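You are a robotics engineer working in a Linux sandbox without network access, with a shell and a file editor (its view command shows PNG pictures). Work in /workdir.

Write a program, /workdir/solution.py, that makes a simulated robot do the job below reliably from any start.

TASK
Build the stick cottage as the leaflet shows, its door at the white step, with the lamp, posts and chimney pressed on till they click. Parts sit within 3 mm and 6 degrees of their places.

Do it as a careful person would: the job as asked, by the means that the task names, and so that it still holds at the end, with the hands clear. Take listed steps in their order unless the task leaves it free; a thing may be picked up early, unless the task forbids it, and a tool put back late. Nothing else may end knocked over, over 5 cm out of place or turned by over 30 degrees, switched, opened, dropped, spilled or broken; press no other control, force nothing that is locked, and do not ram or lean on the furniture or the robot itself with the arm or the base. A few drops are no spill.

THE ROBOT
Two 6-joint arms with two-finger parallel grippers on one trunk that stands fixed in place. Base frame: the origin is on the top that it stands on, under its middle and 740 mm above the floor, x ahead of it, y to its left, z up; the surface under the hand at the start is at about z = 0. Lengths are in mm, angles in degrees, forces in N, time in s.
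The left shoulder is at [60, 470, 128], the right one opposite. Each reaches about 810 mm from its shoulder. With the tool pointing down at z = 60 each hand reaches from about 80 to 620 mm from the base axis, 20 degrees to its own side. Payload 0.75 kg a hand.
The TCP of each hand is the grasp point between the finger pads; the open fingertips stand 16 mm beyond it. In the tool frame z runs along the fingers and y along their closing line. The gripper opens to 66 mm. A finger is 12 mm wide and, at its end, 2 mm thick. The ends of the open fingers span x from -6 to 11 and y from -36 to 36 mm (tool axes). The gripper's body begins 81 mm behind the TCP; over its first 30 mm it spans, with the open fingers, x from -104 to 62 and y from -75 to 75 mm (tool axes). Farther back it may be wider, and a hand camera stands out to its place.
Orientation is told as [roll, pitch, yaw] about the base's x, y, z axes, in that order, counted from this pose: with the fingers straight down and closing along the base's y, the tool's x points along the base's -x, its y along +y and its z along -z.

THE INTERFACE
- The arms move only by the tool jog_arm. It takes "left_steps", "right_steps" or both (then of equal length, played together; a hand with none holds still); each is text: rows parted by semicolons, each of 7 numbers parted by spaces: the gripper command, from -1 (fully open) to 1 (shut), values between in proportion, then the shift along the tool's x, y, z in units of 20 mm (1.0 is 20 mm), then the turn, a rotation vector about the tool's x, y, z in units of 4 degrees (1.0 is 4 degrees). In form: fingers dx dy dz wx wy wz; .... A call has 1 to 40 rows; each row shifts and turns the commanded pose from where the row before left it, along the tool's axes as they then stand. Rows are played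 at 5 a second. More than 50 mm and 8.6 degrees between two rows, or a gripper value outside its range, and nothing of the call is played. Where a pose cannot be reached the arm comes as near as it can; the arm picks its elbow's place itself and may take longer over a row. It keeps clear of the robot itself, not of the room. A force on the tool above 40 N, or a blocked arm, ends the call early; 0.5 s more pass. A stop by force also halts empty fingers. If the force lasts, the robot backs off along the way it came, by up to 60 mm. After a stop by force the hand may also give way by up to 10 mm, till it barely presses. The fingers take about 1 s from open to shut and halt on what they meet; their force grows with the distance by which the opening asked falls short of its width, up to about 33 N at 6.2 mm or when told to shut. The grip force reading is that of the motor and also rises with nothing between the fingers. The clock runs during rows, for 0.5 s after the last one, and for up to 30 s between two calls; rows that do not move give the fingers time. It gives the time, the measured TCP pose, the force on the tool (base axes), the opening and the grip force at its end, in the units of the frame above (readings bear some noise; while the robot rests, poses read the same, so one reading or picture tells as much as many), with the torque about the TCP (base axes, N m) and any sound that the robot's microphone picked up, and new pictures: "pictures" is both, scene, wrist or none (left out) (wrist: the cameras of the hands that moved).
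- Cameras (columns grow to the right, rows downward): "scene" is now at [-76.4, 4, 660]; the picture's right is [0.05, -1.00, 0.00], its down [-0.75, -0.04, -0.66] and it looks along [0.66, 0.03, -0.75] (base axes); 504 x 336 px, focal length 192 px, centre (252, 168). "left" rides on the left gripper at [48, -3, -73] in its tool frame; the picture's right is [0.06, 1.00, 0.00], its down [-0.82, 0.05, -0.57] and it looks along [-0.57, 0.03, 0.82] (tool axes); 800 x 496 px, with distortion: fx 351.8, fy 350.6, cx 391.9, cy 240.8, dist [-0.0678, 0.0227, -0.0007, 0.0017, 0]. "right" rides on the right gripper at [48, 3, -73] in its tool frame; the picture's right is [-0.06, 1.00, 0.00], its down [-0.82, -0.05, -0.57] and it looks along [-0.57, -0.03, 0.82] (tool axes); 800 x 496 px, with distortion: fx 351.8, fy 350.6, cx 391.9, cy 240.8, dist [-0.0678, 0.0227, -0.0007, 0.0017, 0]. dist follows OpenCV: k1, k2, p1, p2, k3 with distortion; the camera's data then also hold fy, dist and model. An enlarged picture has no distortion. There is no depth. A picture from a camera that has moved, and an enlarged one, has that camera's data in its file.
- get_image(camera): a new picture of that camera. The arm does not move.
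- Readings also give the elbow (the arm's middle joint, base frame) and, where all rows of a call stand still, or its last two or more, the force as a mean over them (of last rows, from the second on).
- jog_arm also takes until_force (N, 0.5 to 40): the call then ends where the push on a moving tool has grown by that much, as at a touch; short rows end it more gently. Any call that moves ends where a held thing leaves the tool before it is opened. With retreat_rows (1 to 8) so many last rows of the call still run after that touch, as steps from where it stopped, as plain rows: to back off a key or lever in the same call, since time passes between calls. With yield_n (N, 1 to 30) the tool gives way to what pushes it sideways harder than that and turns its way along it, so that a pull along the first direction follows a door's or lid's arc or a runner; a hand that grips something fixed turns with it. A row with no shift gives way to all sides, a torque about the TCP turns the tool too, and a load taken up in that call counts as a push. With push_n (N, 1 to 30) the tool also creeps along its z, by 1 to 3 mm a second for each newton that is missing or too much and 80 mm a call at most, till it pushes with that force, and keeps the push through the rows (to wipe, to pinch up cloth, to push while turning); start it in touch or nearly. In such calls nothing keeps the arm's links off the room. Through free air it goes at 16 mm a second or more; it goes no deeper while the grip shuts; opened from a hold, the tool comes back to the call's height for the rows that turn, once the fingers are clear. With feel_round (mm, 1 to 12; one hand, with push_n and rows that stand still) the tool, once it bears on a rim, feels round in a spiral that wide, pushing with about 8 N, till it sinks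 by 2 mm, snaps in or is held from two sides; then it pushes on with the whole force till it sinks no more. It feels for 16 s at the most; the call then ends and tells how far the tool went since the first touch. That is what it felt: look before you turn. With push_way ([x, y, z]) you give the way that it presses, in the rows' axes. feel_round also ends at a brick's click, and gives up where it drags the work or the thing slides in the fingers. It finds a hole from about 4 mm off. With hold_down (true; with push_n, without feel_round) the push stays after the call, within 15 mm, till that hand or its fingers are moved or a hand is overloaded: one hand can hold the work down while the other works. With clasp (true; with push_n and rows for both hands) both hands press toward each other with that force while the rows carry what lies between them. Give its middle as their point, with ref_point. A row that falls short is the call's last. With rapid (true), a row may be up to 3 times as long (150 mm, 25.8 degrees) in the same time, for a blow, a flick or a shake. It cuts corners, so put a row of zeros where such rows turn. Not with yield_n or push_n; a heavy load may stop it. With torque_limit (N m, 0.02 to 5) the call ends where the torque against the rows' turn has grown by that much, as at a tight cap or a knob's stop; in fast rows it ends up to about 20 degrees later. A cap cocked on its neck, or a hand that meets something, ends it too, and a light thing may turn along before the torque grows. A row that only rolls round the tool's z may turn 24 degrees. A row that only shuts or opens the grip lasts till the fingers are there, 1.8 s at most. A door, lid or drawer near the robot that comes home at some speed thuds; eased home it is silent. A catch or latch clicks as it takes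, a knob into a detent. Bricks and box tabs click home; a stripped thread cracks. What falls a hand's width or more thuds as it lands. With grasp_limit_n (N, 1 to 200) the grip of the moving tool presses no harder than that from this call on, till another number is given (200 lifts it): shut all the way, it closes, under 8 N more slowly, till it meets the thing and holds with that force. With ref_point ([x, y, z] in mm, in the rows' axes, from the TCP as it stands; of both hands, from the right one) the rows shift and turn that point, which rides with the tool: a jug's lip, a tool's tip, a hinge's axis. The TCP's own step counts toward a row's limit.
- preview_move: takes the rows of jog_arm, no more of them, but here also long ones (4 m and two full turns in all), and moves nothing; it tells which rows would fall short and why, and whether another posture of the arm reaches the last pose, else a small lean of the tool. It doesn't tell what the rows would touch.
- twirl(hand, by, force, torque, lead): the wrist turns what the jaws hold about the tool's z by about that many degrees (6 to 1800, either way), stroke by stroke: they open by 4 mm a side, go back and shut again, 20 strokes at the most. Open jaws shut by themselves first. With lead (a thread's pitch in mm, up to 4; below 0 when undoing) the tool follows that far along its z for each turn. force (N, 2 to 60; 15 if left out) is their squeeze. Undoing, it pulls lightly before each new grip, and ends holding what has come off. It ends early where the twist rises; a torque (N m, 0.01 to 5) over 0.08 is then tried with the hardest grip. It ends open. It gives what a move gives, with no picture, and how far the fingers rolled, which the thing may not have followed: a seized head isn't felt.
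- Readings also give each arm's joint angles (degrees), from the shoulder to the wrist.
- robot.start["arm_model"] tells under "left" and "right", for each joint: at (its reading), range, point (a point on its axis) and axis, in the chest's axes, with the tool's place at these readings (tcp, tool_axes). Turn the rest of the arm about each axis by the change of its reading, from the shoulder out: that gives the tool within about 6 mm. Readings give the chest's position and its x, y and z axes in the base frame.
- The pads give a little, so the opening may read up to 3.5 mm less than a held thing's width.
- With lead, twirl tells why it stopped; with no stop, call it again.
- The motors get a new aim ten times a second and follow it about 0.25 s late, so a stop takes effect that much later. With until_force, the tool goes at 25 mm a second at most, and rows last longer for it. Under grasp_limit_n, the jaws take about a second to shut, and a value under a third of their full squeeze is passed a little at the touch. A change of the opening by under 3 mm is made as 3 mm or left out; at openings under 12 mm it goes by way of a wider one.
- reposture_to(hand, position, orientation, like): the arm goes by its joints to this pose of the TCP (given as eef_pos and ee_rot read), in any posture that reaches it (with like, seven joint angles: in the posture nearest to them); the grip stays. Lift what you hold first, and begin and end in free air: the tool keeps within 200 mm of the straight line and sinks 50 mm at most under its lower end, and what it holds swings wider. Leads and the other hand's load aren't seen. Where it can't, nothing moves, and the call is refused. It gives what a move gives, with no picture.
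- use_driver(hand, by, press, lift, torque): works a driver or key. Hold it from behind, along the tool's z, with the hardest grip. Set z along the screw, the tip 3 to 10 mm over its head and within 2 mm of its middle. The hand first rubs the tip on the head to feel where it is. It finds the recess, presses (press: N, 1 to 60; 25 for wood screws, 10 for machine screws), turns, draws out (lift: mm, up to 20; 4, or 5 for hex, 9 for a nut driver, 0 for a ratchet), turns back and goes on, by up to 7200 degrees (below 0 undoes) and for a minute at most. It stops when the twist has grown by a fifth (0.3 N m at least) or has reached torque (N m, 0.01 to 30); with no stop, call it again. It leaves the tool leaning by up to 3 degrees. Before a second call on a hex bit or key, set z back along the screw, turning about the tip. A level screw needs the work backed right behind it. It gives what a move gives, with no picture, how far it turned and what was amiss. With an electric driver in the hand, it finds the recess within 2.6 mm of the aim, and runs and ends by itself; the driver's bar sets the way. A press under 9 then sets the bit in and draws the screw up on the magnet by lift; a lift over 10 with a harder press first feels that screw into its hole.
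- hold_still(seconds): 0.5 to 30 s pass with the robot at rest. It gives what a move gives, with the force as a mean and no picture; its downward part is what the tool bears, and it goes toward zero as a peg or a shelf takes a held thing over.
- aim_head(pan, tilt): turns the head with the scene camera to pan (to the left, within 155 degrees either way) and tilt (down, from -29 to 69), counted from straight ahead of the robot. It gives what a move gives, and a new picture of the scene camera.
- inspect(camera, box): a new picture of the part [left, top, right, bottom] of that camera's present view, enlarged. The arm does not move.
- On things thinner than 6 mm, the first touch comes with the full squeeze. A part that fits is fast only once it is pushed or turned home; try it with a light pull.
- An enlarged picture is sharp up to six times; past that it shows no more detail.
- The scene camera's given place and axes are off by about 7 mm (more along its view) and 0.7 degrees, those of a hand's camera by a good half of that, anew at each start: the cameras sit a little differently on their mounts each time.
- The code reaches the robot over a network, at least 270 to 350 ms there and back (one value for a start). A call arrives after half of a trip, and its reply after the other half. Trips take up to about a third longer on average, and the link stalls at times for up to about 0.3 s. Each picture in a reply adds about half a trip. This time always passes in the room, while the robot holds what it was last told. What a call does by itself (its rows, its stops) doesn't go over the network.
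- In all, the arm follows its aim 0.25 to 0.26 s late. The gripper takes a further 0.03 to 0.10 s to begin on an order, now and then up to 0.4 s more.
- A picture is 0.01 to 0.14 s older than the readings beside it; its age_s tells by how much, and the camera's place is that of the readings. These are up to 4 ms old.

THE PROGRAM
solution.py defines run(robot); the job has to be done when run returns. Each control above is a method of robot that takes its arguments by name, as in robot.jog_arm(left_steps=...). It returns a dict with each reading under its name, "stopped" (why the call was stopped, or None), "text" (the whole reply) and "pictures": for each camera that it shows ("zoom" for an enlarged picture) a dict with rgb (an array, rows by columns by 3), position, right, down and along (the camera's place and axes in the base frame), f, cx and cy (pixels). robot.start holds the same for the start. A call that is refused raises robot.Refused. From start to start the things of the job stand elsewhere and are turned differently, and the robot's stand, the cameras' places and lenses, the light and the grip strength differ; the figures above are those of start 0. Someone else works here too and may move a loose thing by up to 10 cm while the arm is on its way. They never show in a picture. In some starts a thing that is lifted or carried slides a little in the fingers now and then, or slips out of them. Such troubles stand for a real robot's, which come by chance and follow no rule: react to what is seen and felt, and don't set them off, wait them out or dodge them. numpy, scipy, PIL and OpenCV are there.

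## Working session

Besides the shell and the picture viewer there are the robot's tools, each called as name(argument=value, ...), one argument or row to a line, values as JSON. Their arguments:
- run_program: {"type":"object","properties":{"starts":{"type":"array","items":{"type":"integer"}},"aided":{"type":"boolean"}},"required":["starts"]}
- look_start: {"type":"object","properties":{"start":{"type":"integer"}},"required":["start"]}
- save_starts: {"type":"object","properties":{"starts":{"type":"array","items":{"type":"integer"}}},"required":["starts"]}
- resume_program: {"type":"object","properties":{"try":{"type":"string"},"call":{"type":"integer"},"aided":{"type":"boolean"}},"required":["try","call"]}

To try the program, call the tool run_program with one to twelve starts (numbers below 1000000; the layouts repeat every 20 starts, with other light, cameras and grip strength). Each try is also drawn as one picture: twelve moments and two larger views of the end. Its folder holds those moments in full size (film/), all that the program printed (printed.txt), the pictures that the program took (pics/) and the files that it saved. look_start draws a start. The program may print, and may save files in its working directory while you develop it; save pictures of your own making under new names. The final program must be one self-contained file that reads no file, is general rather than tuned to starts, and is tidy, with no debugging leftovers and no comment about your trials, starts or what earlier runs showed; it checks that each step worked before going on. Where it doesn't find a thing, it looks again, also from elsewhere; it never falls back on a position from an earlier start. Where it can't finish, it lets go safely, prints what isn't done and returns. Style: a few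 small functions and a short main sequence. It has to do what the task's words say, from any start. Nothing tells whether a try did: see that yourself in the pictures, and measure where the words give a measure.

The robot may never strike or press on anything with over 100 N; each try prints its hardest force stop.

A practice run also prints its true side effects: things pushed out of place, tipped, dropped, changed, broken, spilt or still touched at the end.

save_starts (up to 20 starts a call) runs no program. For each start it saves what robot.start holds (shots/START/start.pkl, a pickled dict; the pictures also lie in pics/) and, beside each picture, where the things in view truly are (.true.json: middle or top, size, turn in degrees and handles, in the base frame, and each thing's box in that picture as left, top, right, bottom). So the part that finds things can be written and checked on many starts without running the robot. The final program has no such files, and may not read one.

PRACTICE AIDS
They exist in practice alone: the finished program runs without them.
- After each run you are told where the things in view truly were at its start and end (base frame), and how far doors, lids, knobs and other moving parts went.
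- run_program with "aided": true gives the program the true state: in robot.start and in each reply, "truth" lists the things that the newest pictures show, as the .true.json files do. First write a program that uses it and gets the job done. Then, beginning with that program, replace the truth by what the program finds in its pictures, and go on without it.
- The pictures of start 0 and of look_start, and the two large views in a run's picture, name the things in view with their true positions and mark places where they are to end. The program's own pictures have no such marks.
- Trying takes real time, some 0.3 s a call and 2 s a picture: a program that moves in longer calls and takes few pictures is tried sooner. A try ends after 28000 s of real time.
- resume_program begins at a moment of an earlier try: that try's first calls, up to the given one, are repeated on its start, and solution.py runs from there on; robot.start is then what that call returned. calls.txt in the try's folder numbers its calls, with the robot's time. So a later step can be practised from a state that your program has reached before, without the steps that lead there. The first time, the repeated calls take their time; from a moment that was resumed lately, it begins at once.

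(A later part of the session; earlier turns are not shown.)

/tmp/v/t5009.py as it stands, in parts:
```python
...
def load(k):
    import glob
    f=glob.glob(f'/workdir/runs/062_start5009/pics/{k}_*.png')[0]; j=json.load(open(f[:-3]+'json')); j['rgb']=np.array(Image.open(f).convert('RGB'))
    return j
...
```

run_program(
  starts=[7000,7001,7002,7003,7004,7005,7006,7007,7008,7009,7010,7011],
)

```text
start 7000: the program ran to its end; ended at 750 s after 374 calls; force stops 0; side effects: none; picture: runs/073_start7000/film.png
truly, at the start (base frame, mm): cottage plot middle [367.0, -6.0, 29.0], turned -89.0 degrees; plain wall middle [422.0, 300.0, 54.0], turned 1.0 degrees; window wall middle [306.0, 238.0, 54.0], turned 1.0 degrees; window wall middle [435.0, -320.0, 54.0], turned 1.0 degrees; door wall middle [318.0, -322.0, 54.0], turned 1.0 degrees; cottage roof middle [416.0, -200.0, 50.0], turned -89.0 degrees; battery puck lamp middle [280.0, -158.0, 32.0], turned -89.0 degrees; grooved post middle [319.0, 118.0, 59.0], turned -89.0 degrees; grooved post middle [409.0, 120.0, 59.0], turned -89.0 degrees; grooved post middle [318.0, 173.0, 59.0], turned -89.0 degrees; grooved post middle [408.0, 175.0, 59.0], turned -89.0 degrees; chimney stack middle [282.0, -243.0, 34.0], turned -89.0 degrees; blue craft board middle [367.0, -6.0, 16.0], turned -89.0 degrees; stick cottage leaflet middle [647.0, -46.0, 133.0], turned -90.0 degrees
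truly, at the end (base frame, mm): cottage plot middle [363.0, 0.0, 29.0], turned -88.0 degrees; plain wall middle [408.0, 2.0, 68.0], turned -87.0 degrees; window wall middle [362.0, 45.0, 68.0], turned 2.0 degrees; window wall middle [365.0, -45.0, 68.0], turned 2.0 degrees; door wall middle [318.0, -1.0, 68.0], turned 92.0 degrees; cottage roof middle [364.0, 0.0, 125.0], turned -88.0 degrees; battery puck lamp middle [363.0, 0.0, 46.0], turned -82.0 degrees; grooved post middle [320.0, -47.0, 63.0], turned -86.0 degrees; grooved post middle [410.0, -43.0, 63.0], turned -87.0 degrees; grooved post middle [317.0, 43.0, 63.0], turned -87.0 degrees; grooved post middle [407.0, 47.0, 63.0], turned -88.0 degrees; chimney stack middle [365.0, -31.0, 160.0], turned -88.0 degrees; blue craft board middle [367.0, -6.0, 16.0], turned -89.0 degrees; stick cottage leaflet middle [647.0, -46.0, 133.0], turned -90.0 degrees
Setback with the roof: the right arm was stopped on its way. Looking again.

start 7001: the program ran to its end; ended at 703 s after 360 calls; force stops 0; side effects: none; picture: runs/073_start7001/film.png
truly, at the start (base frame, mm): cottage plot middle [315.0, 52.0, 29.0], turned -90.0 degrees; plain wall middle [376.0, 357.0, 54.0], turned 0.0 degrees; window wall middle [259.0, 296.0, 54.0], turned 0.0 degrees; window wall middle [378.0, -263.0, 54.0], turned 0.0 degrees; door wall middle [261.0, -264.0, 54.0], turned 0.0 degrees; cottage roof middle [361.0, -143.0, 50.0], turned -90.0 degrees; battery puck lamp middle [226.0, -99.0, 32.0], turned -90.0 degrees; grooved post middle [270.0, 176.0, 59.0], turned -90.0 degrees; grooved post middle [360.0, 177.0, 59.0], turned -90.0 degrees; grooved post middle [269.0, 231.0, 59.0], turned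 -90.0 degrees; grooved post middle [359.0, 232.0, 59.0], turned -90.0 degrees; chimney stack middle [226.0, -184.0, 34.0], turned -90.0 degrees; blue craft board middle [315.0, 52.0, 16.0], turned -90.0 degrees; stick cottage leaflet middle [587.0, -18.0, 133.0], turned -90.0 degrees
truly, at the end (base frame, mm): cottage plot middle [315.0, 57.0, 29.0], turned -89.0 degrees; plain wall middle [360.0, 57.0, 68.0], turned 91.0 degrees; window wall middle [314.0, 102.0, 68.0], turned 1.0 degrees; window wall middle [316.0, 12.0, 68.0], turned 1.0 degrees; door wall middle [270.0, 57.0, 68.0], turned 91.0 degrees; cottage roof middle [315.0, 58.0, 125.0], turned -89.0 degrees; battery puck lamp middle [315.0, 57.0, 46.0], turned -87.0 degrees; grooved post middle [271.0, 12.0, 63.0], turned -89.0 degrees; grooved post middle [361.0, 13.0, 63.0], turned -90.0 degrees; grooved post middle [270.0, 102.0, 63.0], turned -89.0 degrees; grooved post middle [360.0, 103.0, 63.0], turned -90.0 degrees; chimney stack middle [316.0, 27.0, 160.0], turned -89.0 degrees; blue craft board middle [315.0, 52.0, 16.0], turned -90.0 degrees; stick cottage leaflet middle [587.0, -18.0, 133.0], turned -90.0 degrees

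start 7002: the program ran to its end; ended at 655 s after 356 calls; force stops 0; side effects: none; picture: runs/073_start7002/film.png
truly, at the start (base frame, mm): cottage plot middle [317.0, 17.0, 29.0], turned -89.0 degrees; plain wall middle [375.0, 323.0, 54.0], turned 1.0 degrees; window wall middle [258.0, 261.0, 54.0], turned 1.0 degrees; window wall middle [384.0, -297.0, 54.0], turned 1.0 degrees; door wall middle [267.0, -299.0, 54.0], turned 1.0 degrees; cottage roof middle [365.0, -177.0, 50.0], turned -89.0 degrees; battery puck lamp middle [230.0, -134.0, 32.0], turned -89.0 degrees; grooved post middle [270.0, 141.0, 59.0], turned -89.0 degrees; grooved post middle [360.0, 143.0, 59.0], turned -89.0 degrees; grooved post middle [269.0, 196.0, 59.0], turned -89.0 degrees; grooved post middle [359.0, 198.0, 59.0], turned -89.0 degrees; chimney stack middle [231.0, -219.0, 34.0], turned -89.0 degrees; blue craft board middle [317.0, 17.0, 16.0], turned -89.0 degrees; stick cottage leaflet middle [589.0, 16.0, 133.0], turned -90.0 degrees
truly, at the end (base frame, mm): cottage plot middle [311.0, 25.0, 29.0], turned -86.0 degrees; plain wall middle [356.0, 28.0, 68.0], turned -86.0 degrees; window wall middle [308.0, 70.0, 68.0], turned 4.0 degrees; window wall middle [314.0, -20.0, 68.0], turned 4.0 degrees; door wall middle [266.0, 22.0, 68.0], turned 94.0 degrees; cottage roof middle [311.0, 26.0, 125.0], turned -86.0 degrees; battery puck lamp middle [311.0, 25.0, 46.0], turned -87.0 degrees; grooved post middle [269.0, -22.0, 63.0], turned -86.0 degrees; grooved post middle [359.0, -17.0, 63.0], turned -87.0 degrees; grooved post middle [264.0, 68.0, 63.0], turned -86.0 degrees; grooved post middle [353.0, 73.0, 63.0], turned -87.0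 degrees; chimney stack middle [313.0, -5.0, 160.0], turned -87.0 degrees; blue craft board middle [317.0, 17.0, 16.0], turned -89.0 degrees; stick cottage leaflet middle [589.0, 16.0, 133.0], turned -90.0 degrees

start 7003: the program ran to its end; ended at 929 s after 421 calls; force stops 0; side effects: none; picture: runs/073_start7003/film.png
truly, at the start (base frame, mm): cottage plot middle [364.0, -70.0, 29.0], turned -90.0 degrees; plain wall middle [426.0, 235.0, 54.0], turned 0.0 degrees; window wall middle [309.0, 175.0, 54.0], turned 0.0 degrees; window wall middle [426.0, -385.0, 54.0], turned 0.0 degrees; door wall middle [309.0, -385.0, 54.0], turned 0.0 degrees; cottage roof middle [409.0, -265.0, 50.0], turned -90.0 degrees; battery puck lamp middle [274.0, -220.0, 32.0], turned -90.0 degrees; grooved post middle [319.0, 55.0, 59.0], turned -90.0 degrees; grooved post middle [409.0, 55.0, 59.0], turned -90.0 degrees; grooved post middle [319.0, 110.0, 59.0], turned -90.0 degrees; grooved post middle [409.0, 110.0, 59.0], turned -90.0 degrees; chimney stack middle [274.0, -305.0, 34.0], turned -90.0 degrees; blue craft board middle [364.0, -70.0, 16.0], turned -90.0 degrees; stick cottage leaflet middle [643.0, -95.0, 133.0], turned -88.0 degrees
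truly, at the end (base frame, mm): cottage plot middle [366.0, -69.0, 29.0], turned -90.0 degrees; plain wall middle [411.0, -69.0, 68.0], turned -90.0 degrees; window wall middle [366.0, -24.0, 68.0], turned 0.0 degrees; window wall middle [366.0, -114.0, 68.0], turned 0.0 degrees; door wall middle [321.0, -69.0, 68.0], turned 90.0 degrees; cottage roof middle [366.0, -69.0, 125.0], turned -91.0 degrees; battery puck lamp middle [366.0, -69.0, 46.0], turned -90.0 degrees; grooved post middle [321.0, -114.0, 63.0], turned -90.0 degrees; grooved post middle [411.0, -114.0, 63.0], turned -90.0 degrees; grooved post middle [321.0, -24.0, 63.0], turned -91.0 degrees; grooved post middle [411.0, -24.0, 63.0], turned -92.0 degrees; chimney stack middle [366.0, -100.0, 160.0], turned -91.0 degrees; blue craft board middle [364.0, -70.0, 16.0], turned -90.0 degrees; stick cottage leaflet middle [643.0, -95.0, 133.0], turned -88.0 degrees

start 7004: the program ran to its end; ended at 812 s after 396 calls; force stops 0; side effects: none; picture: runs/073_start7004/film.png
truly, at the start (base frame, mm): cottage plot middle [364.0, 80.0, 29.0], turned -90.0 degrees; plain wall middle [426.0, 385.0, 54.0], turned 0.0 degrees; window wall middle [309.0, 325.0, 54.0], turned 0.0 degrees; window wall middle [426.0, -235.0, 54.0], turned 0.0 degrees; door wall middle [309.0, -235.0, 54.0], turned 0.0 degrees; cottage roof middle [409.0, -115.0, 50.0], turned -90.0 degrees; battery puck lamp middle [274.0, -70.0, 32.0], turned -90.0 degrees; grooved post middle [319.0, 205.0, 59.0], turned -90.0 degrees; grooved post middle [409.0, 205.0, 59.0], turned -90.0 degrees; grooved post middle [319.0, 260.0, 59.0], turned -90.0 degrees; grooved post middle [409.0, 260.0, 59.0],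 turned -90.0 degrees; chimney stack middle [274.0, -155.0, 34.0], turned -90.0 degrees; blue craft board middle [364.0, 80.0, 16.0], turned -90.0 degrees; stick cottage leaflet middle [638.0, -18.0, 133.0], turned -89.0 degrees
truly, at the end (base frame, mm): cottage plot middle [362.0, 82.0, 29.0], turned -91.0 degrees; plain wall middle [407.0, 81.0, 68.0], turned 89.0 degrees; window wall middle [362.0, 127.0, 68.0], turned -1.0 degrees; window wall middle [361.0, 36.0, 68.0], turned -1.0 degrees; door wall middle [317.0, 82.0, 68.0], turned 89.0 degrees; cottage roof middle [363.0, 81.0, 125.0], turned -91.0 degrees; battery puck lamp middle [362.0, 82.0, 46.0], turned -91.0 degrees; grooved post middle [316.0, 37.0, 63.0], turned -91.0 degrees; grooved post middle [406.0, 36.0, 63.0], turned -91.0 degrees; grooved post middle [318.0, 127.0, 63.0], turned -90.0 degrees; grooved post middle [408.0, 126.0, 63.0], turned -91.0 degrees; chimney stack middle [362.0, 49.0, 160.0], turned -91.0 degrees; blue craft board middle [364.0, 80.0, 16.0], turned -90.0 degrees; stick cottage leaflet middle [638.0, -18.0, 133.0], turned -89.0 degrees

start 7005: the program ran to its end; ended at 745 s after 380 calls; force stops 0; side effects: none; picture: runs/073_start7005/film.png
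truly, at the start (base frame, mm): cottage plot middle [264.0, -20.0, 29.0], turned -90.0 degrees; plain wall middle [326.0, 285.0, 54.0], turned 0.0 degrees; window wall middle [209.0, 225.0, 54.0], turned 0.0 degrees; window wall middle [326.0, -335.0, 54.0], turned 0.0 degrees; door wall middle [209.0, -335.0, 54.0], turned 0.0 degrees; cottage roof middle [309.0, -215.0, 50.0], turned -90.0 degrees; battery puck lamp middle [174.0, -170.0, 32.0], turned -90.0 degrees; grooved post middle [219.0, 105.0, 59.0], turned -90.0 degrees; grooved post middle [309.0, 105.0, 59.0], turned -90.0 degrees; grooved post middle [219.0, 160.0, 59.0], turned -90.0 degrees; grooved post middle [309.0, 160.0, 59.0], turned -90.0 degrees; chimney stack middle [174.0, -255.0, 34.0], turned -90.0 degrees; blue craft board middle [264.0, -20.0, 16.0], turned -90.0 degrees; stick cottage leaflet middle [546.0, -7.0, 133.0], turned -91.0 degrees
truly, at the end (base frame, mm): cottage plot middle [262.0, -16.0, 29.0], turned -89.0 degrees; plain wall middle [307.0, -15.0, 68.0], turned -89.0 degrees; window wall middle [261.0, 29.0, 68.0], turned 1.0 degrees; window wall middle [263.0, -61.0, 68.0], turned 1.0 degrees; door wall middle [217.0, -16.0, 68.0], turned 90.0 degrees; cottage roof middle [261.0, -17.0, 125.0], turned -89.0 degrees; battery puck lamp middle [262.0, -16.0, 46.0], turned -89.0 degrees; grooved post middle [218.0, -62.0, 63.0], turned -89.0 degrees; grooved post middle [308.0, -61.0, 63.0], turned -89.0 degrees; grooved post middle [217.0, 28.0, 63.0], turned -89.0 degrees; grooved post middle [307.0, 29.0, 63.0], turned -91.0 degrees; chimney stack middle [262.0, -48.0, 160.0], turned -89.0 degrees; blue craft board middle [264.0, -20.0, 16.0], turned -90.0 degrees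; stick cottage leaflet middle [546.0, -7.0, 133.0], turned -91.0 degrees

start 7006: the program ran to its end; ended at 802 s after 379 calls; force stops 0; side effects: none; picture: runs/073_start7006/film.png
truly, at the start (base frame, mm): cottage plot middle [364.0, -20.0, 29.0], turned -90.0 degrees; plain wall middle [426.0, 285.0, 54.0], turned 0.0 degrees; window wall middle [309.0, 225.0, 54.0], turned 0.0 degrees; window wall middle [426.0, -335.0, 54.0], turned 0.0 degrees; door wall middle [309.0, -335.0, 54.0], turned 0.0 degrees; cottage roof middle [409.0, -215.0, 50.0], turned -90.0 degrees; battery puck lamp middle [274.0, -170.0, 32.0], turned -90.0 degrees; grooved post middle [319.0, 105.0, 59.0], turned -90.0 degrees; grooved post middle [409.0, 105.0, 59.0], turned -90.0 degrees; grooved post middle [319.0, 160.0, 59.0], turned -90.0 degrees; grooved post middle [409.0, 160.0, 59.0], turned -90.0 degrees; chimney stack middle [274.0, -255.0, 34.0], turned -90.0 degrees; blue craft board middle [364.0, -20.0, 16.0], turned -90.0 degrees; stick cottage leaflet middle [638.0, -30.0, 133.0], turned -93.0 degrees
truly, at the end (base frame, mm): cottage plot middle [364.0, -17.0, 29.0], turned -89.0 degrees; plain wall middle [409.0, -16.0, 68.0], turned -88.0 degrees; window wall middle [363.0, 28.0, 68.0], turned 1.0 degrees; window wall middle [365.0, -62.0, 68.0], turned 1.0 degrees; door wall middle [319.0, -19.0, 68.0], turned 91.0 degrees; cottage roof middle [364.0, -16.0, 125.0], turned -88.0 degrees; battery puck lamp middle [364.0, -17.0, 46.0], turned -89.0 degrees; grooved post middle [320.0, -63.0, 63.0], turned -87.0 degrees; grooved post middle [410.0, -61.0, 63.0], turned -89.0 degrees; grooved post middle [318.0, 27.0,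 63.0], turned -88.0 degrees; grooved post middle [408.0, 29.0, 63.0], turned -88.0 degrees; chimney stack middle [365.0, -47.0, 160.0], turned -89.0 degrees; blue craft board middle [364.0, -20.0, 16.0], turned -90.0 degrees; stick cottage leaflet middle [638.0, -30.0, 133.0], turned -93.0 degrees

start 7007: the program ran to its end; ended at 861 s after 406 calls; force stops 0; side effects: none; picture: runs/073_start7007/film.png
truly, at the start (base frame, mm): cottage plot middle [264.0, 30.0, 29.0], turned -90.0 degrees; plain wall middle [326.0, 335.0, 54.0], turned 0.0 degrees; window wall middle [209.0, 275.0, 54.0], turned 0.0 degrees; window wall middle [326.0, -285.0, 54.0], turned 0.0 degrees; door wall middle [209.0, -285.0, 54.0], turned 0.0 degrees; cottage roof middle [309.0, -165.0, 50.0], turned -90.0 degrees; battery puck lamp middle [174.0, -120.0, 32.0], turned -90.0 degrees; grooved post middle [219.0, 155.0, 59.0], turned -90.0 degrees; grooved post middle [309.0, 155.0, 59.0], turned -90.0 degrees; grooved post middle [219.0, 210.0, 59.0], turned -90.0 degrees; grooved post middle [309.0, 210.0, 59.0], turned -90.0 degrees; chimney stack middle [174.0, -205.0, 34.0], turned -90.0 degrees; blue craft board middle [264.0, 30.0, 16.0], turned -90.0 degrees; stick cottage leaflet middle [537.0, 3.0, 133.0], turned -88.0 degrees
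truly, at the end (base frame, mm): cottage plot middle [258.0, 38.0, 29.0], turned -89.0 degrees; plain wall middle [303.0, 39.0, 68.0], turned 92.0 degrees; window wall middle [256.0, 83.0, 68.0], turned 1.0 degrees; window wall middle [258.0, -7.0, 68.0], turned 1.0 degrees; door wall middle [213.0, 37.0, 68.0], turned 91.0 degrees; cottage roof middle [257.0, 37.0, 125.0], turned -88.0 degrees; battery puck lamp middle [258.0, 38.0, 46.0], turned -89.0 degrees; grooved post middle [214.0, -8.0, 63.0], turned -88.0 degrees; grooved post middle [304.0, -6.0, 63.0], turned -89.0 degrees; grooved post middle [212.0, 82.0, 63.0], turned -88.0 degrees; grooved post middle [302.0, 84.0, 63.0], turned -90.0 degrees; chimney stack middle [258.0, 6.0, 160.0], turned -88.0 degrees; blue craft board middle [264.0, 30.0, 16.0], turned -90.0 degrees; stick cottage leaflet middle [537.0, 3.0, 133.0], turned -88.0 degrees
Setback with the roof: it is not where it was. Looking again.

start 7008: the program ran to its end; ended at 696 s after 360 calls; force stops 0; side effects: none; picture: runs/073_start7008/film.png
truly, at the start (base frame, mm): cottage plot middle [264.0, -20.0, 29.0], turned -90.0 degrees; plain wall middle [326.0, 285.0, 54.0], turned 0.0 degrees; window wall middle [209.0, 225.0, 54.0], turned 0.0 degrees; window wall middle [326.0, -335.0, 54.0], turned 0.0 degrees; door wall middle [209.0, -335.0, 54.0], turned 0.0 degrees; cottage roof middle [309.0, -215.0, 50.0], turned -90.0 degrees; battery puck lamp middle [174.0, -170.0, 32.0], turned -90.0 degrees; grooved post middle [219.0, 105.0, 59.0], turned -90.0 degrees; grooved post middle [309.0, 105.0, 59.0], turned -90.0 degrees; grooved post middle [219.0, 160.0, 59.0], turned -90.0 degrees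; grooved post middle [309.0, 160.0, 59.0], turned -90.0 degrees; chimney stack middle [174.0, -255.0, 34.0], turned -90.0 degrees; blue craft board middle [264.0, -20.0, 16.0], turned -90.0 degrees; stick cottage leaflet middle [548.0, 1.0, 133.0], turned -89.0 degrees
truly, at the end (base frame, mm): cottage plot middle [263.0, -14.0, 29.0], turned -89.0 degrees; plain wall middle [309.0, -13.0, 68.0], turned -89.0 degrees; window wall middle [262.0, 31.0, 68.0], turned 1.0 degrees; window wall middle [264.0, -59.0, 68.0], turned 1.0 degrees; door wall middle [218.0, -15.0, 68.0], turned 91.0 degrees; cottage roof middle [264.0, -14.0, 125.0], turned -90.0 degrees; battery puck lamp middle [263.0, -14.0, 46.0], turned -89.0 degrees; grooved post middle [219.0, -60.0, 63.0], turned -88.0 degrees; grooved post middle [309.0, -58.0, 63.0], turned -89.0 degrees; grooved post middle [218.0, 30.0, 63.0], turned -88.0 degrees; grooved post middle [308.0, 32.0, 63.0], turned -90.0 degrees; chimney stack middle [264.0, -45.0, 160.0], turned -90.0 degrees; blue craft board middle [264.0, -20.0, 16.0], turned -90.0 degrees; stick cottage leaflet middle [548.0, 1.0, 133.0], turned -89.0 degrees

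start 7009: the program ran to its end; ended at 778 s after 379 calls; force stops 0; side effects: none; picture: runs/073_start7009/film.png
truly, at the start (base frame, mm): cottage plot middle [314.0, 80.0, 29.0], turned -90.0 degrees; plain wall middle [376.0, 385.0, 54.0], turned 0.0 degrees; window wall middle [259.0, 325.0, 54.0], turned 0.0 degrees; window wall middle [376.0, -235.0, 54.0], turned 0.0 degrees; door wall middle [259.0, -235.0, 54.0], turned 0.0 degrees; cottage roof middle [359.0, -115.0, 50.0], turned -90.0 degrees; battery puck lamp middle [224.0, -70.0, 32.0], turned -90.0 degrees; grooved post middle [269.0, 205.0, 59.0], turned -90.0 degrees; grooved post middle [359.0, 205.0, 59.0], turned -90.0 degrees; grooved post middle [269.0, 260.0, 59.0], turned -90.0 degrees; grooved post middle [359.0, 260.0, 59.0], turned -90.0 degrees; chimney stack middle [224.0, -155.0, 34.0], turned -90.0 degrees; blue craft board middle [314.0, 80.0, 16.0], turned -90.0 degrees; stick cottage leaflet middle [589.0, 80.0, 133.0], turned -90.0 degrees
truly, at the end (base frame, mm): cottage plot middle [314.0, 88.0, 29.0], turned -91.0 degrees; plain wall middle [359.0, 87.0, 68.0], turned 89.0 degrees; window wall middle [315.0, 133.0, 68.0], turned -1.0 degrees; window wall middle [314.0, 43.0, 68.0], turned -1.0 degrees; door wall middle [269.0, 88.0, 68.0], turned 89.0 degrees; cottage roof middle [314.0, 88.0, 125.0], turned -91.0 degrees; battery puck lamp middle [314.0, 88.0, 46.0], turned -92.0 degrees; grooved post middle [268.0, 44.0, 63.0], turned -91.0 degrees; grooved post middle [358.0, 42.0, 63.0], turned -91.0 degrees; grooved post middle [270.0, 134.0, 63.0], turned -91.0 degrees; grooved post middle [360.0, 132.0, 63.0], turned -91.0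 degrees; chimney stack middle [313.0, 57.0, 160.0], turned -91.0 degrees; blue craft board middle [314.0, 80.0, 16.0], turned -90.0 degrees; stick cottage leaflet middle [589.0, 80.0, 133.0], turned -90.0 degrees

start 7010: the program ran to its end; ended at 787 s after 381 calls; force stops 0; side effects: none; picture: runs/073_start7010/film.png
truly, at the start (base frame, mm): cottage plot middle [314.0, -20.0, 29.0], turned -90.0 degrees; plain wall middle [376.0, 285.0, 54.0], turned 0.0 degrees; window wall middle [259.0, 225.0, 54.0], turned 0.0 degrees; window wall middle [376.0, -335.0, 54.0], turned 0.0 degrees; door wall middle [259.0, -335.0, 54.0], turned 0.0 degrees; cottage roof middle [359.0, -215.0, 50.0], turned -90.0 degrees; battery puck lamp middle [224.0, -170.0, 32.0], turned -90.0 degrees; grooved post middle [269.0, 105.0, 59.0], turned -90.0 degrees; grooved post middle [359.0, 105.0, 59.0], turned -90.0 degrees; grooved post middle [269.0, 160.0, 59.0], turned -90.0 degrees; grooved post middle [359.0, 160.0, 59.0], turned -90.0 degrees; chimney stack middle [224.0, -255.0, 34.0], turned -90.0 degrees; blue craft board middle [314.0, -20.0, 16.0], turned -90.0 degrees; stick cottage leaflet middle [595.0, -9.0, 133.0], turned -92.0 degrees
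truly, at the end (base frame, mm): cottage plot middle [312.0, -16.0, 29.0], turned -88.0 degrees; plain wall middle [357.0, -14.0, 68.0], turned -88.0 degrees; window wall middle [311.0, 29.0, 68.0], turned 1.0 degrees; window wall middle [314.0, -60.0, 68.0], turned 2.0 degrees; door wall middle [267.0, -17.0, 68.0], turned 92.0 degrees; cottage roof middle [312.0, -15.0, 125.0], turned -88.0 degrees; battery puck lamp middle [312.0, -16.0, 46.0], turned -88.0 degrees; grooved post middle [269.0, -62.0, 63.0], turned -87.0 degrees; grooved post middle [359.0, -59.0, 63.0], turned -89.0 degrees; grooved post middle [266.0, 28.0, 63.0], turned -88.0 degrees; grooved post middle [356.0, 31.0, 63.0], turned -89.0 degrees; chimney stack middle [313.0, -46.0, 160.0], turned -88.0 degrees; blue craft board middle [314.0, -20.0, 16.0], turned -90.0 degrees; stick cottage leaflet middle [595.0, -9.0, 133.0], turned -92.0 degrees

start 7011: the program ran to its end; ended at 723 s after 373 calls; force stops 0; side effects: none; picture: runs/073_start7011/film.png
truly, at the start (base frame, mm): cottage plot middle [364.0, 30.0, 29.0], turned -90.0 degrees; plain wall middle [426.0, 335.0, 54.0], turned 0.0 degrees; window wall middle [309.0, 275.0, 54.0], turned 0.0 degrees; window wall middle [426.0, -285.0, 54.0], turned 0.0 degrees; door wall middle [309.0, -285.0, 54.0], turned 0.0 degrees; cottage roof middle [409.0, -165.0, 50.0], turned -90.0 degrees; battery puck lamp middle [274.0, -120.0, 32.0], turned -90.0 degrees; grooved post middle [319.0, 155.0, 59.0], turned -90.0 degrees; grooved post middle [409.0, 155.0, 59.0], turned -90.0 degrees; grooved post middle [319.0, 210.0, 59.0], turned -90.0 degrees; grooved post middle [409.0, 210.0, 59.0], turned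 -90.0 degrees; chimney stack middle [274.0, -205.0, 34.0], turned -90.0 degrees; blue craft board middle [364.0, 30.0, 16.0], turned -90.0 degrees; stick cottage leaflet middle [641.0, 65.0, 133.0], turned -86.0 degrees
truly, at the end (base frame, mm): cottage plot middle [359.0, 31.0, 29.0], turned -88.0 degrees; plain wall middle [403.0, 32.0, 68.0], turned -88.0 degrees; window wall middle [357.0, 76.0, 68.0], turned 1.0 degrees; window wall middle [359.0, -14.0, 68.0], turned 2.0 degrees; door wall middle [313.0, 30.0, 68.0], turned 91.0 degrees; cottage roof middle [357.0, 31.0, 125.0], turned -89.0 degrees; battery puck lamp middle [359.0, 31.0, 46.0], turned -88.0 degrees; grooved post middle [315.0, -15.0, 63.0], turned -88.0 degrees; grooved post middle [405.0, -12.0, 63.0], turned -88.0 degrees; grooved post middle [312.0, 75.0, 63.0], turned -88.0 degrees; grooved post middle [402.0, 78.0, 63.0], turned -89.0 degrees; chimney stack middle [358.0, 0.0, 160.0], turned -89.0 degrees; blue craft board middle [364.0, 30.0, 16.0], turned -90.0 degrees; stick cottage leaflet middle [641.0, 65.0, 133.0], turned -86.0 degrees
```

```bash
cd /workdir; cat /tmp/v/sheet.py; awk '$2>520 && $2<690' runs/073_start7000/calls.txt | tr '\n' ';' | cut -c1-3000; echo; ls runs/073_start7000/pics | grep png | tail -50 | tr '\n' ' '
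```

```text
import cv2,glob,numpy as np,sys
d=sys.argv[1]; names=sys.argv[3:]; n=int(sys.argv[2])
I=[]
for k in names:
    f=glob.glob(f'{d}/pics/{k}_*.png')[0]; i=cv2.resize(cv2.imread(f),(600,372)); cv2.putText(i,f.split('/')[-1],(5,20),0,0.6,(0,255,0),2); I.append(i)
while len(I)%n: I.append(np.zeros_like(I[0]))
cv2.imwrite('/tmp/v/sheet.png',np.vstack([np.hstack(I[i:i+n]) for i in range(0,len(I),n)]))
261 520.3 s inspect;262 523.1 s jog_arm;263 527.3 s jog_arm;264 527.7 s get_image;265 532.3 s jog_arm;266 536.5 s jog_arm;267 538.8 s jog_arm;268 539.3 s get_image;269 541.6 s jog_arm;270 541.9 s get_image;271 544.3 s jog_arm;272 550.3 s jog_arm;273 550.7 s get_image;274 551.4 s inspect;275 552.0 s inspect;276 557.7 s jog_arm;277 558.2 s get_image;278 558.8 s inspect;279 559.5 s inspect;280 564.2 s jog_arm;281 564.6 s get_image;282 565.2 s inspect;283 565.8 s inspect;284 570.5 s jog_arm;285 572.2 s jog_arm;286 574.7 s jog_arm;287 575.0 s get_image;288 575.7 s inspect;289 576.3 s inspect;290 579.3 s jog_arm;291 582.8 s jog_arm;292 583.2 s get_image;293 587.8 s jog_arm;294 591.9 s jog_arm;295 594.1 s jog_arm;296 594.4 s get_image;297 596.8 s jog_arm;298 597.2 s get_image;299 599.9 s jog_arm;300 601.8 s jog_arm;301 604.6 s jog_arm;302 607.1 s jog_arm;303 607.5 s get_image;304 608.2 s inspect;305 608.8 s get_image;306 611.3 s inspect;307 611.9 s get_image;308 621.9 s jog_arm;309 624.6 s jog_arm;310 625.0 s get_image;311 629.7 s jog_arm;312 631.8 s jog_arm;313 632.2 s get_image;314 634.6 s jog_arm;315 635.0 s get_image;316 637.5 s jog_arm;317 641.8 s jog_arm;318 642.2 s get_image;319 642.9 s inspect;320 643.5 s inspect;321 649.5 s jog_arm;322 653.6 s jog_arm;323 657.7 s jog_arm;324 661.8 s jog_arm;325 662.2 s get_image;326 663.0 s inspect;327 663.5 s inspect;328 667.6 s jog_arm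;329 668.1 s get_image;330 668.8 s inspect;331 669.4 s inspect;332 672.1 s jog_arm;333 674.6 s jog_arm;334 675.0 s get_image;335 675.7 s inspect;336 676.3 s inspect;337 679.4 s jog_arm;338 683.5 s jog_arm;339 683.8 s get_image;340 688.5 s jog_arm;

322_zoom.png 323_zoom.png 325_right.png 326_zoom.png 328_zoom.png 332_right.png 333_zoom.png 334_zoom.png 337_right.png 341_right.png 344_right.png 349_right.png 350_zoom.png 351_right.png 352_zoom.png 353_right.png 356_right.png 360_right.png 362_right.png 365_right.png 366_zoom.png 367_zoom.png 372_right.png 373_zoom.png 375_zoom.png 377_right.png 378_zoom.png 379_zoom.png 382_right.png 383_zoom.png 384_zoom.png 387_right.png 391_right.png 393_right.png 397_right.png 398_zoom.png 399_zoom.png 403_right.png 404_zoom.png 405_zoom.png 408_right.png 409_zoom.png 410_zoom.png 412_right.png 413_zoom.png 414_zoom.png 419_right.png 420_zoom.png 421_zoom.png 424_right.png 
```

View /workdir/runs/073_start7000/film.png

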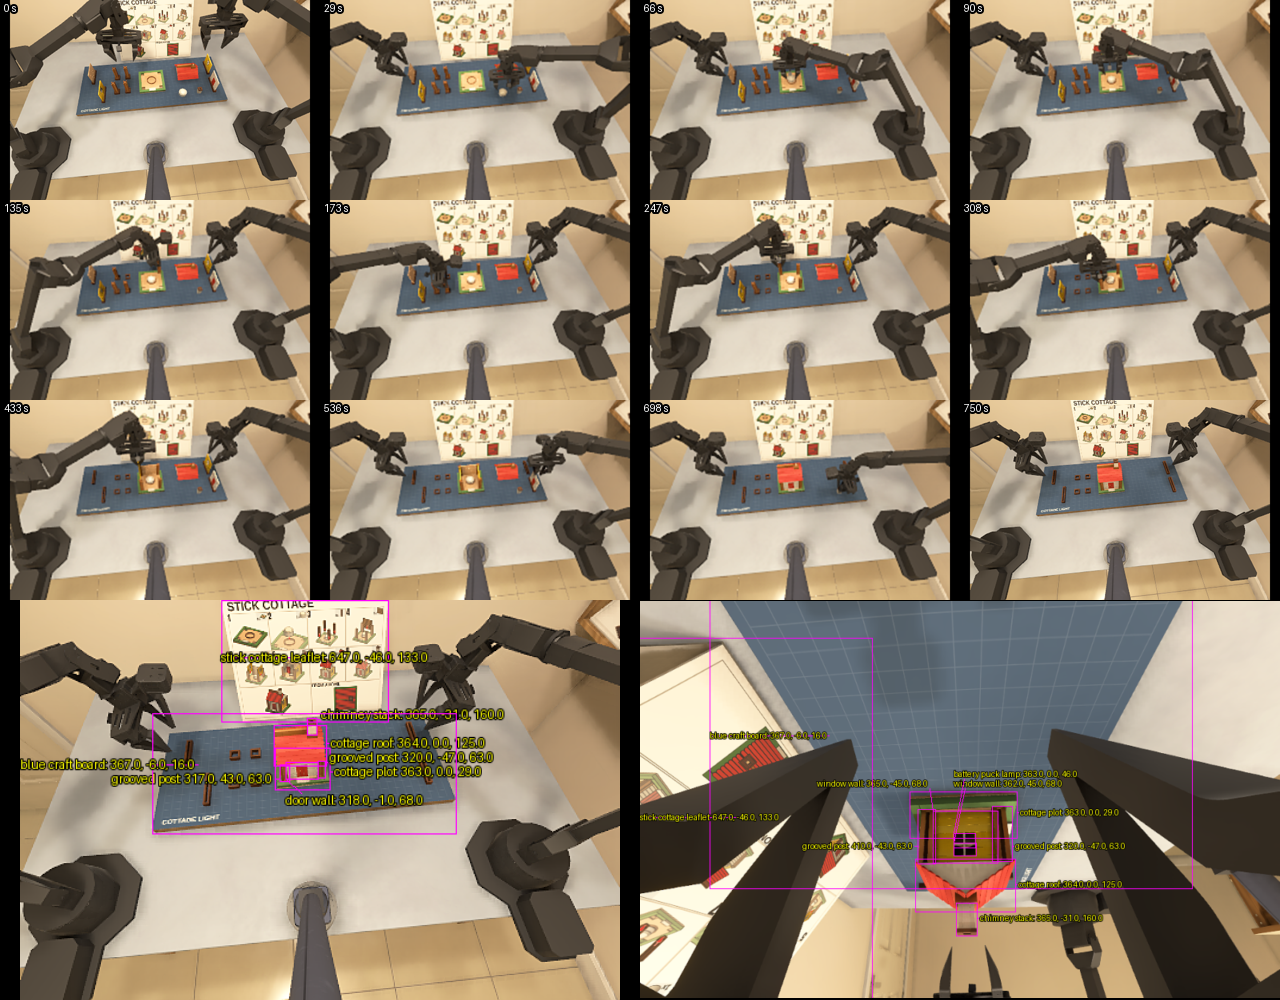

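```bash
cd /workdir && python3 - <<'E'
import json,glob
for f in sorted(glob.glob('/workdir/runs/073_start7000/pics/3[3-6]*.json')):
    j=json.load(open(f)); print(f.split('/')[-1],[round(x) for x in j['position']], j.get('time'))
E
./py /tmp/v/sheet.py runs/073_start7000 3 337 341 344 349 350 352 353 356 360
```

```text
332_right.json [316, -54, 214] None
333_zoom.json [349, 349, 224] None
334_zoom.json [-91, -7, 643] None
337_right.json [412, -259, 173] None
341_right.json [411, -258, 142] None
344_right.json [411, -258, 142] None
349_right.json [368, -358, 214] None
350_zoom.json [-91, -7, 643] None
351_right.json [368, -358, 214] None
352_zoom.json [-91, -7, 643] None
353_right.json [368, -358, 215] None
356_right.json [408, -259, 172] None
360_right.json [410, -260, 142] None
362_right.json [410, -260, 142] None
365_right.json [359, -58, 239] None
366_zoom.json [349, 349, 224] None
367_zoom.json [-91, -7, 643] None
```

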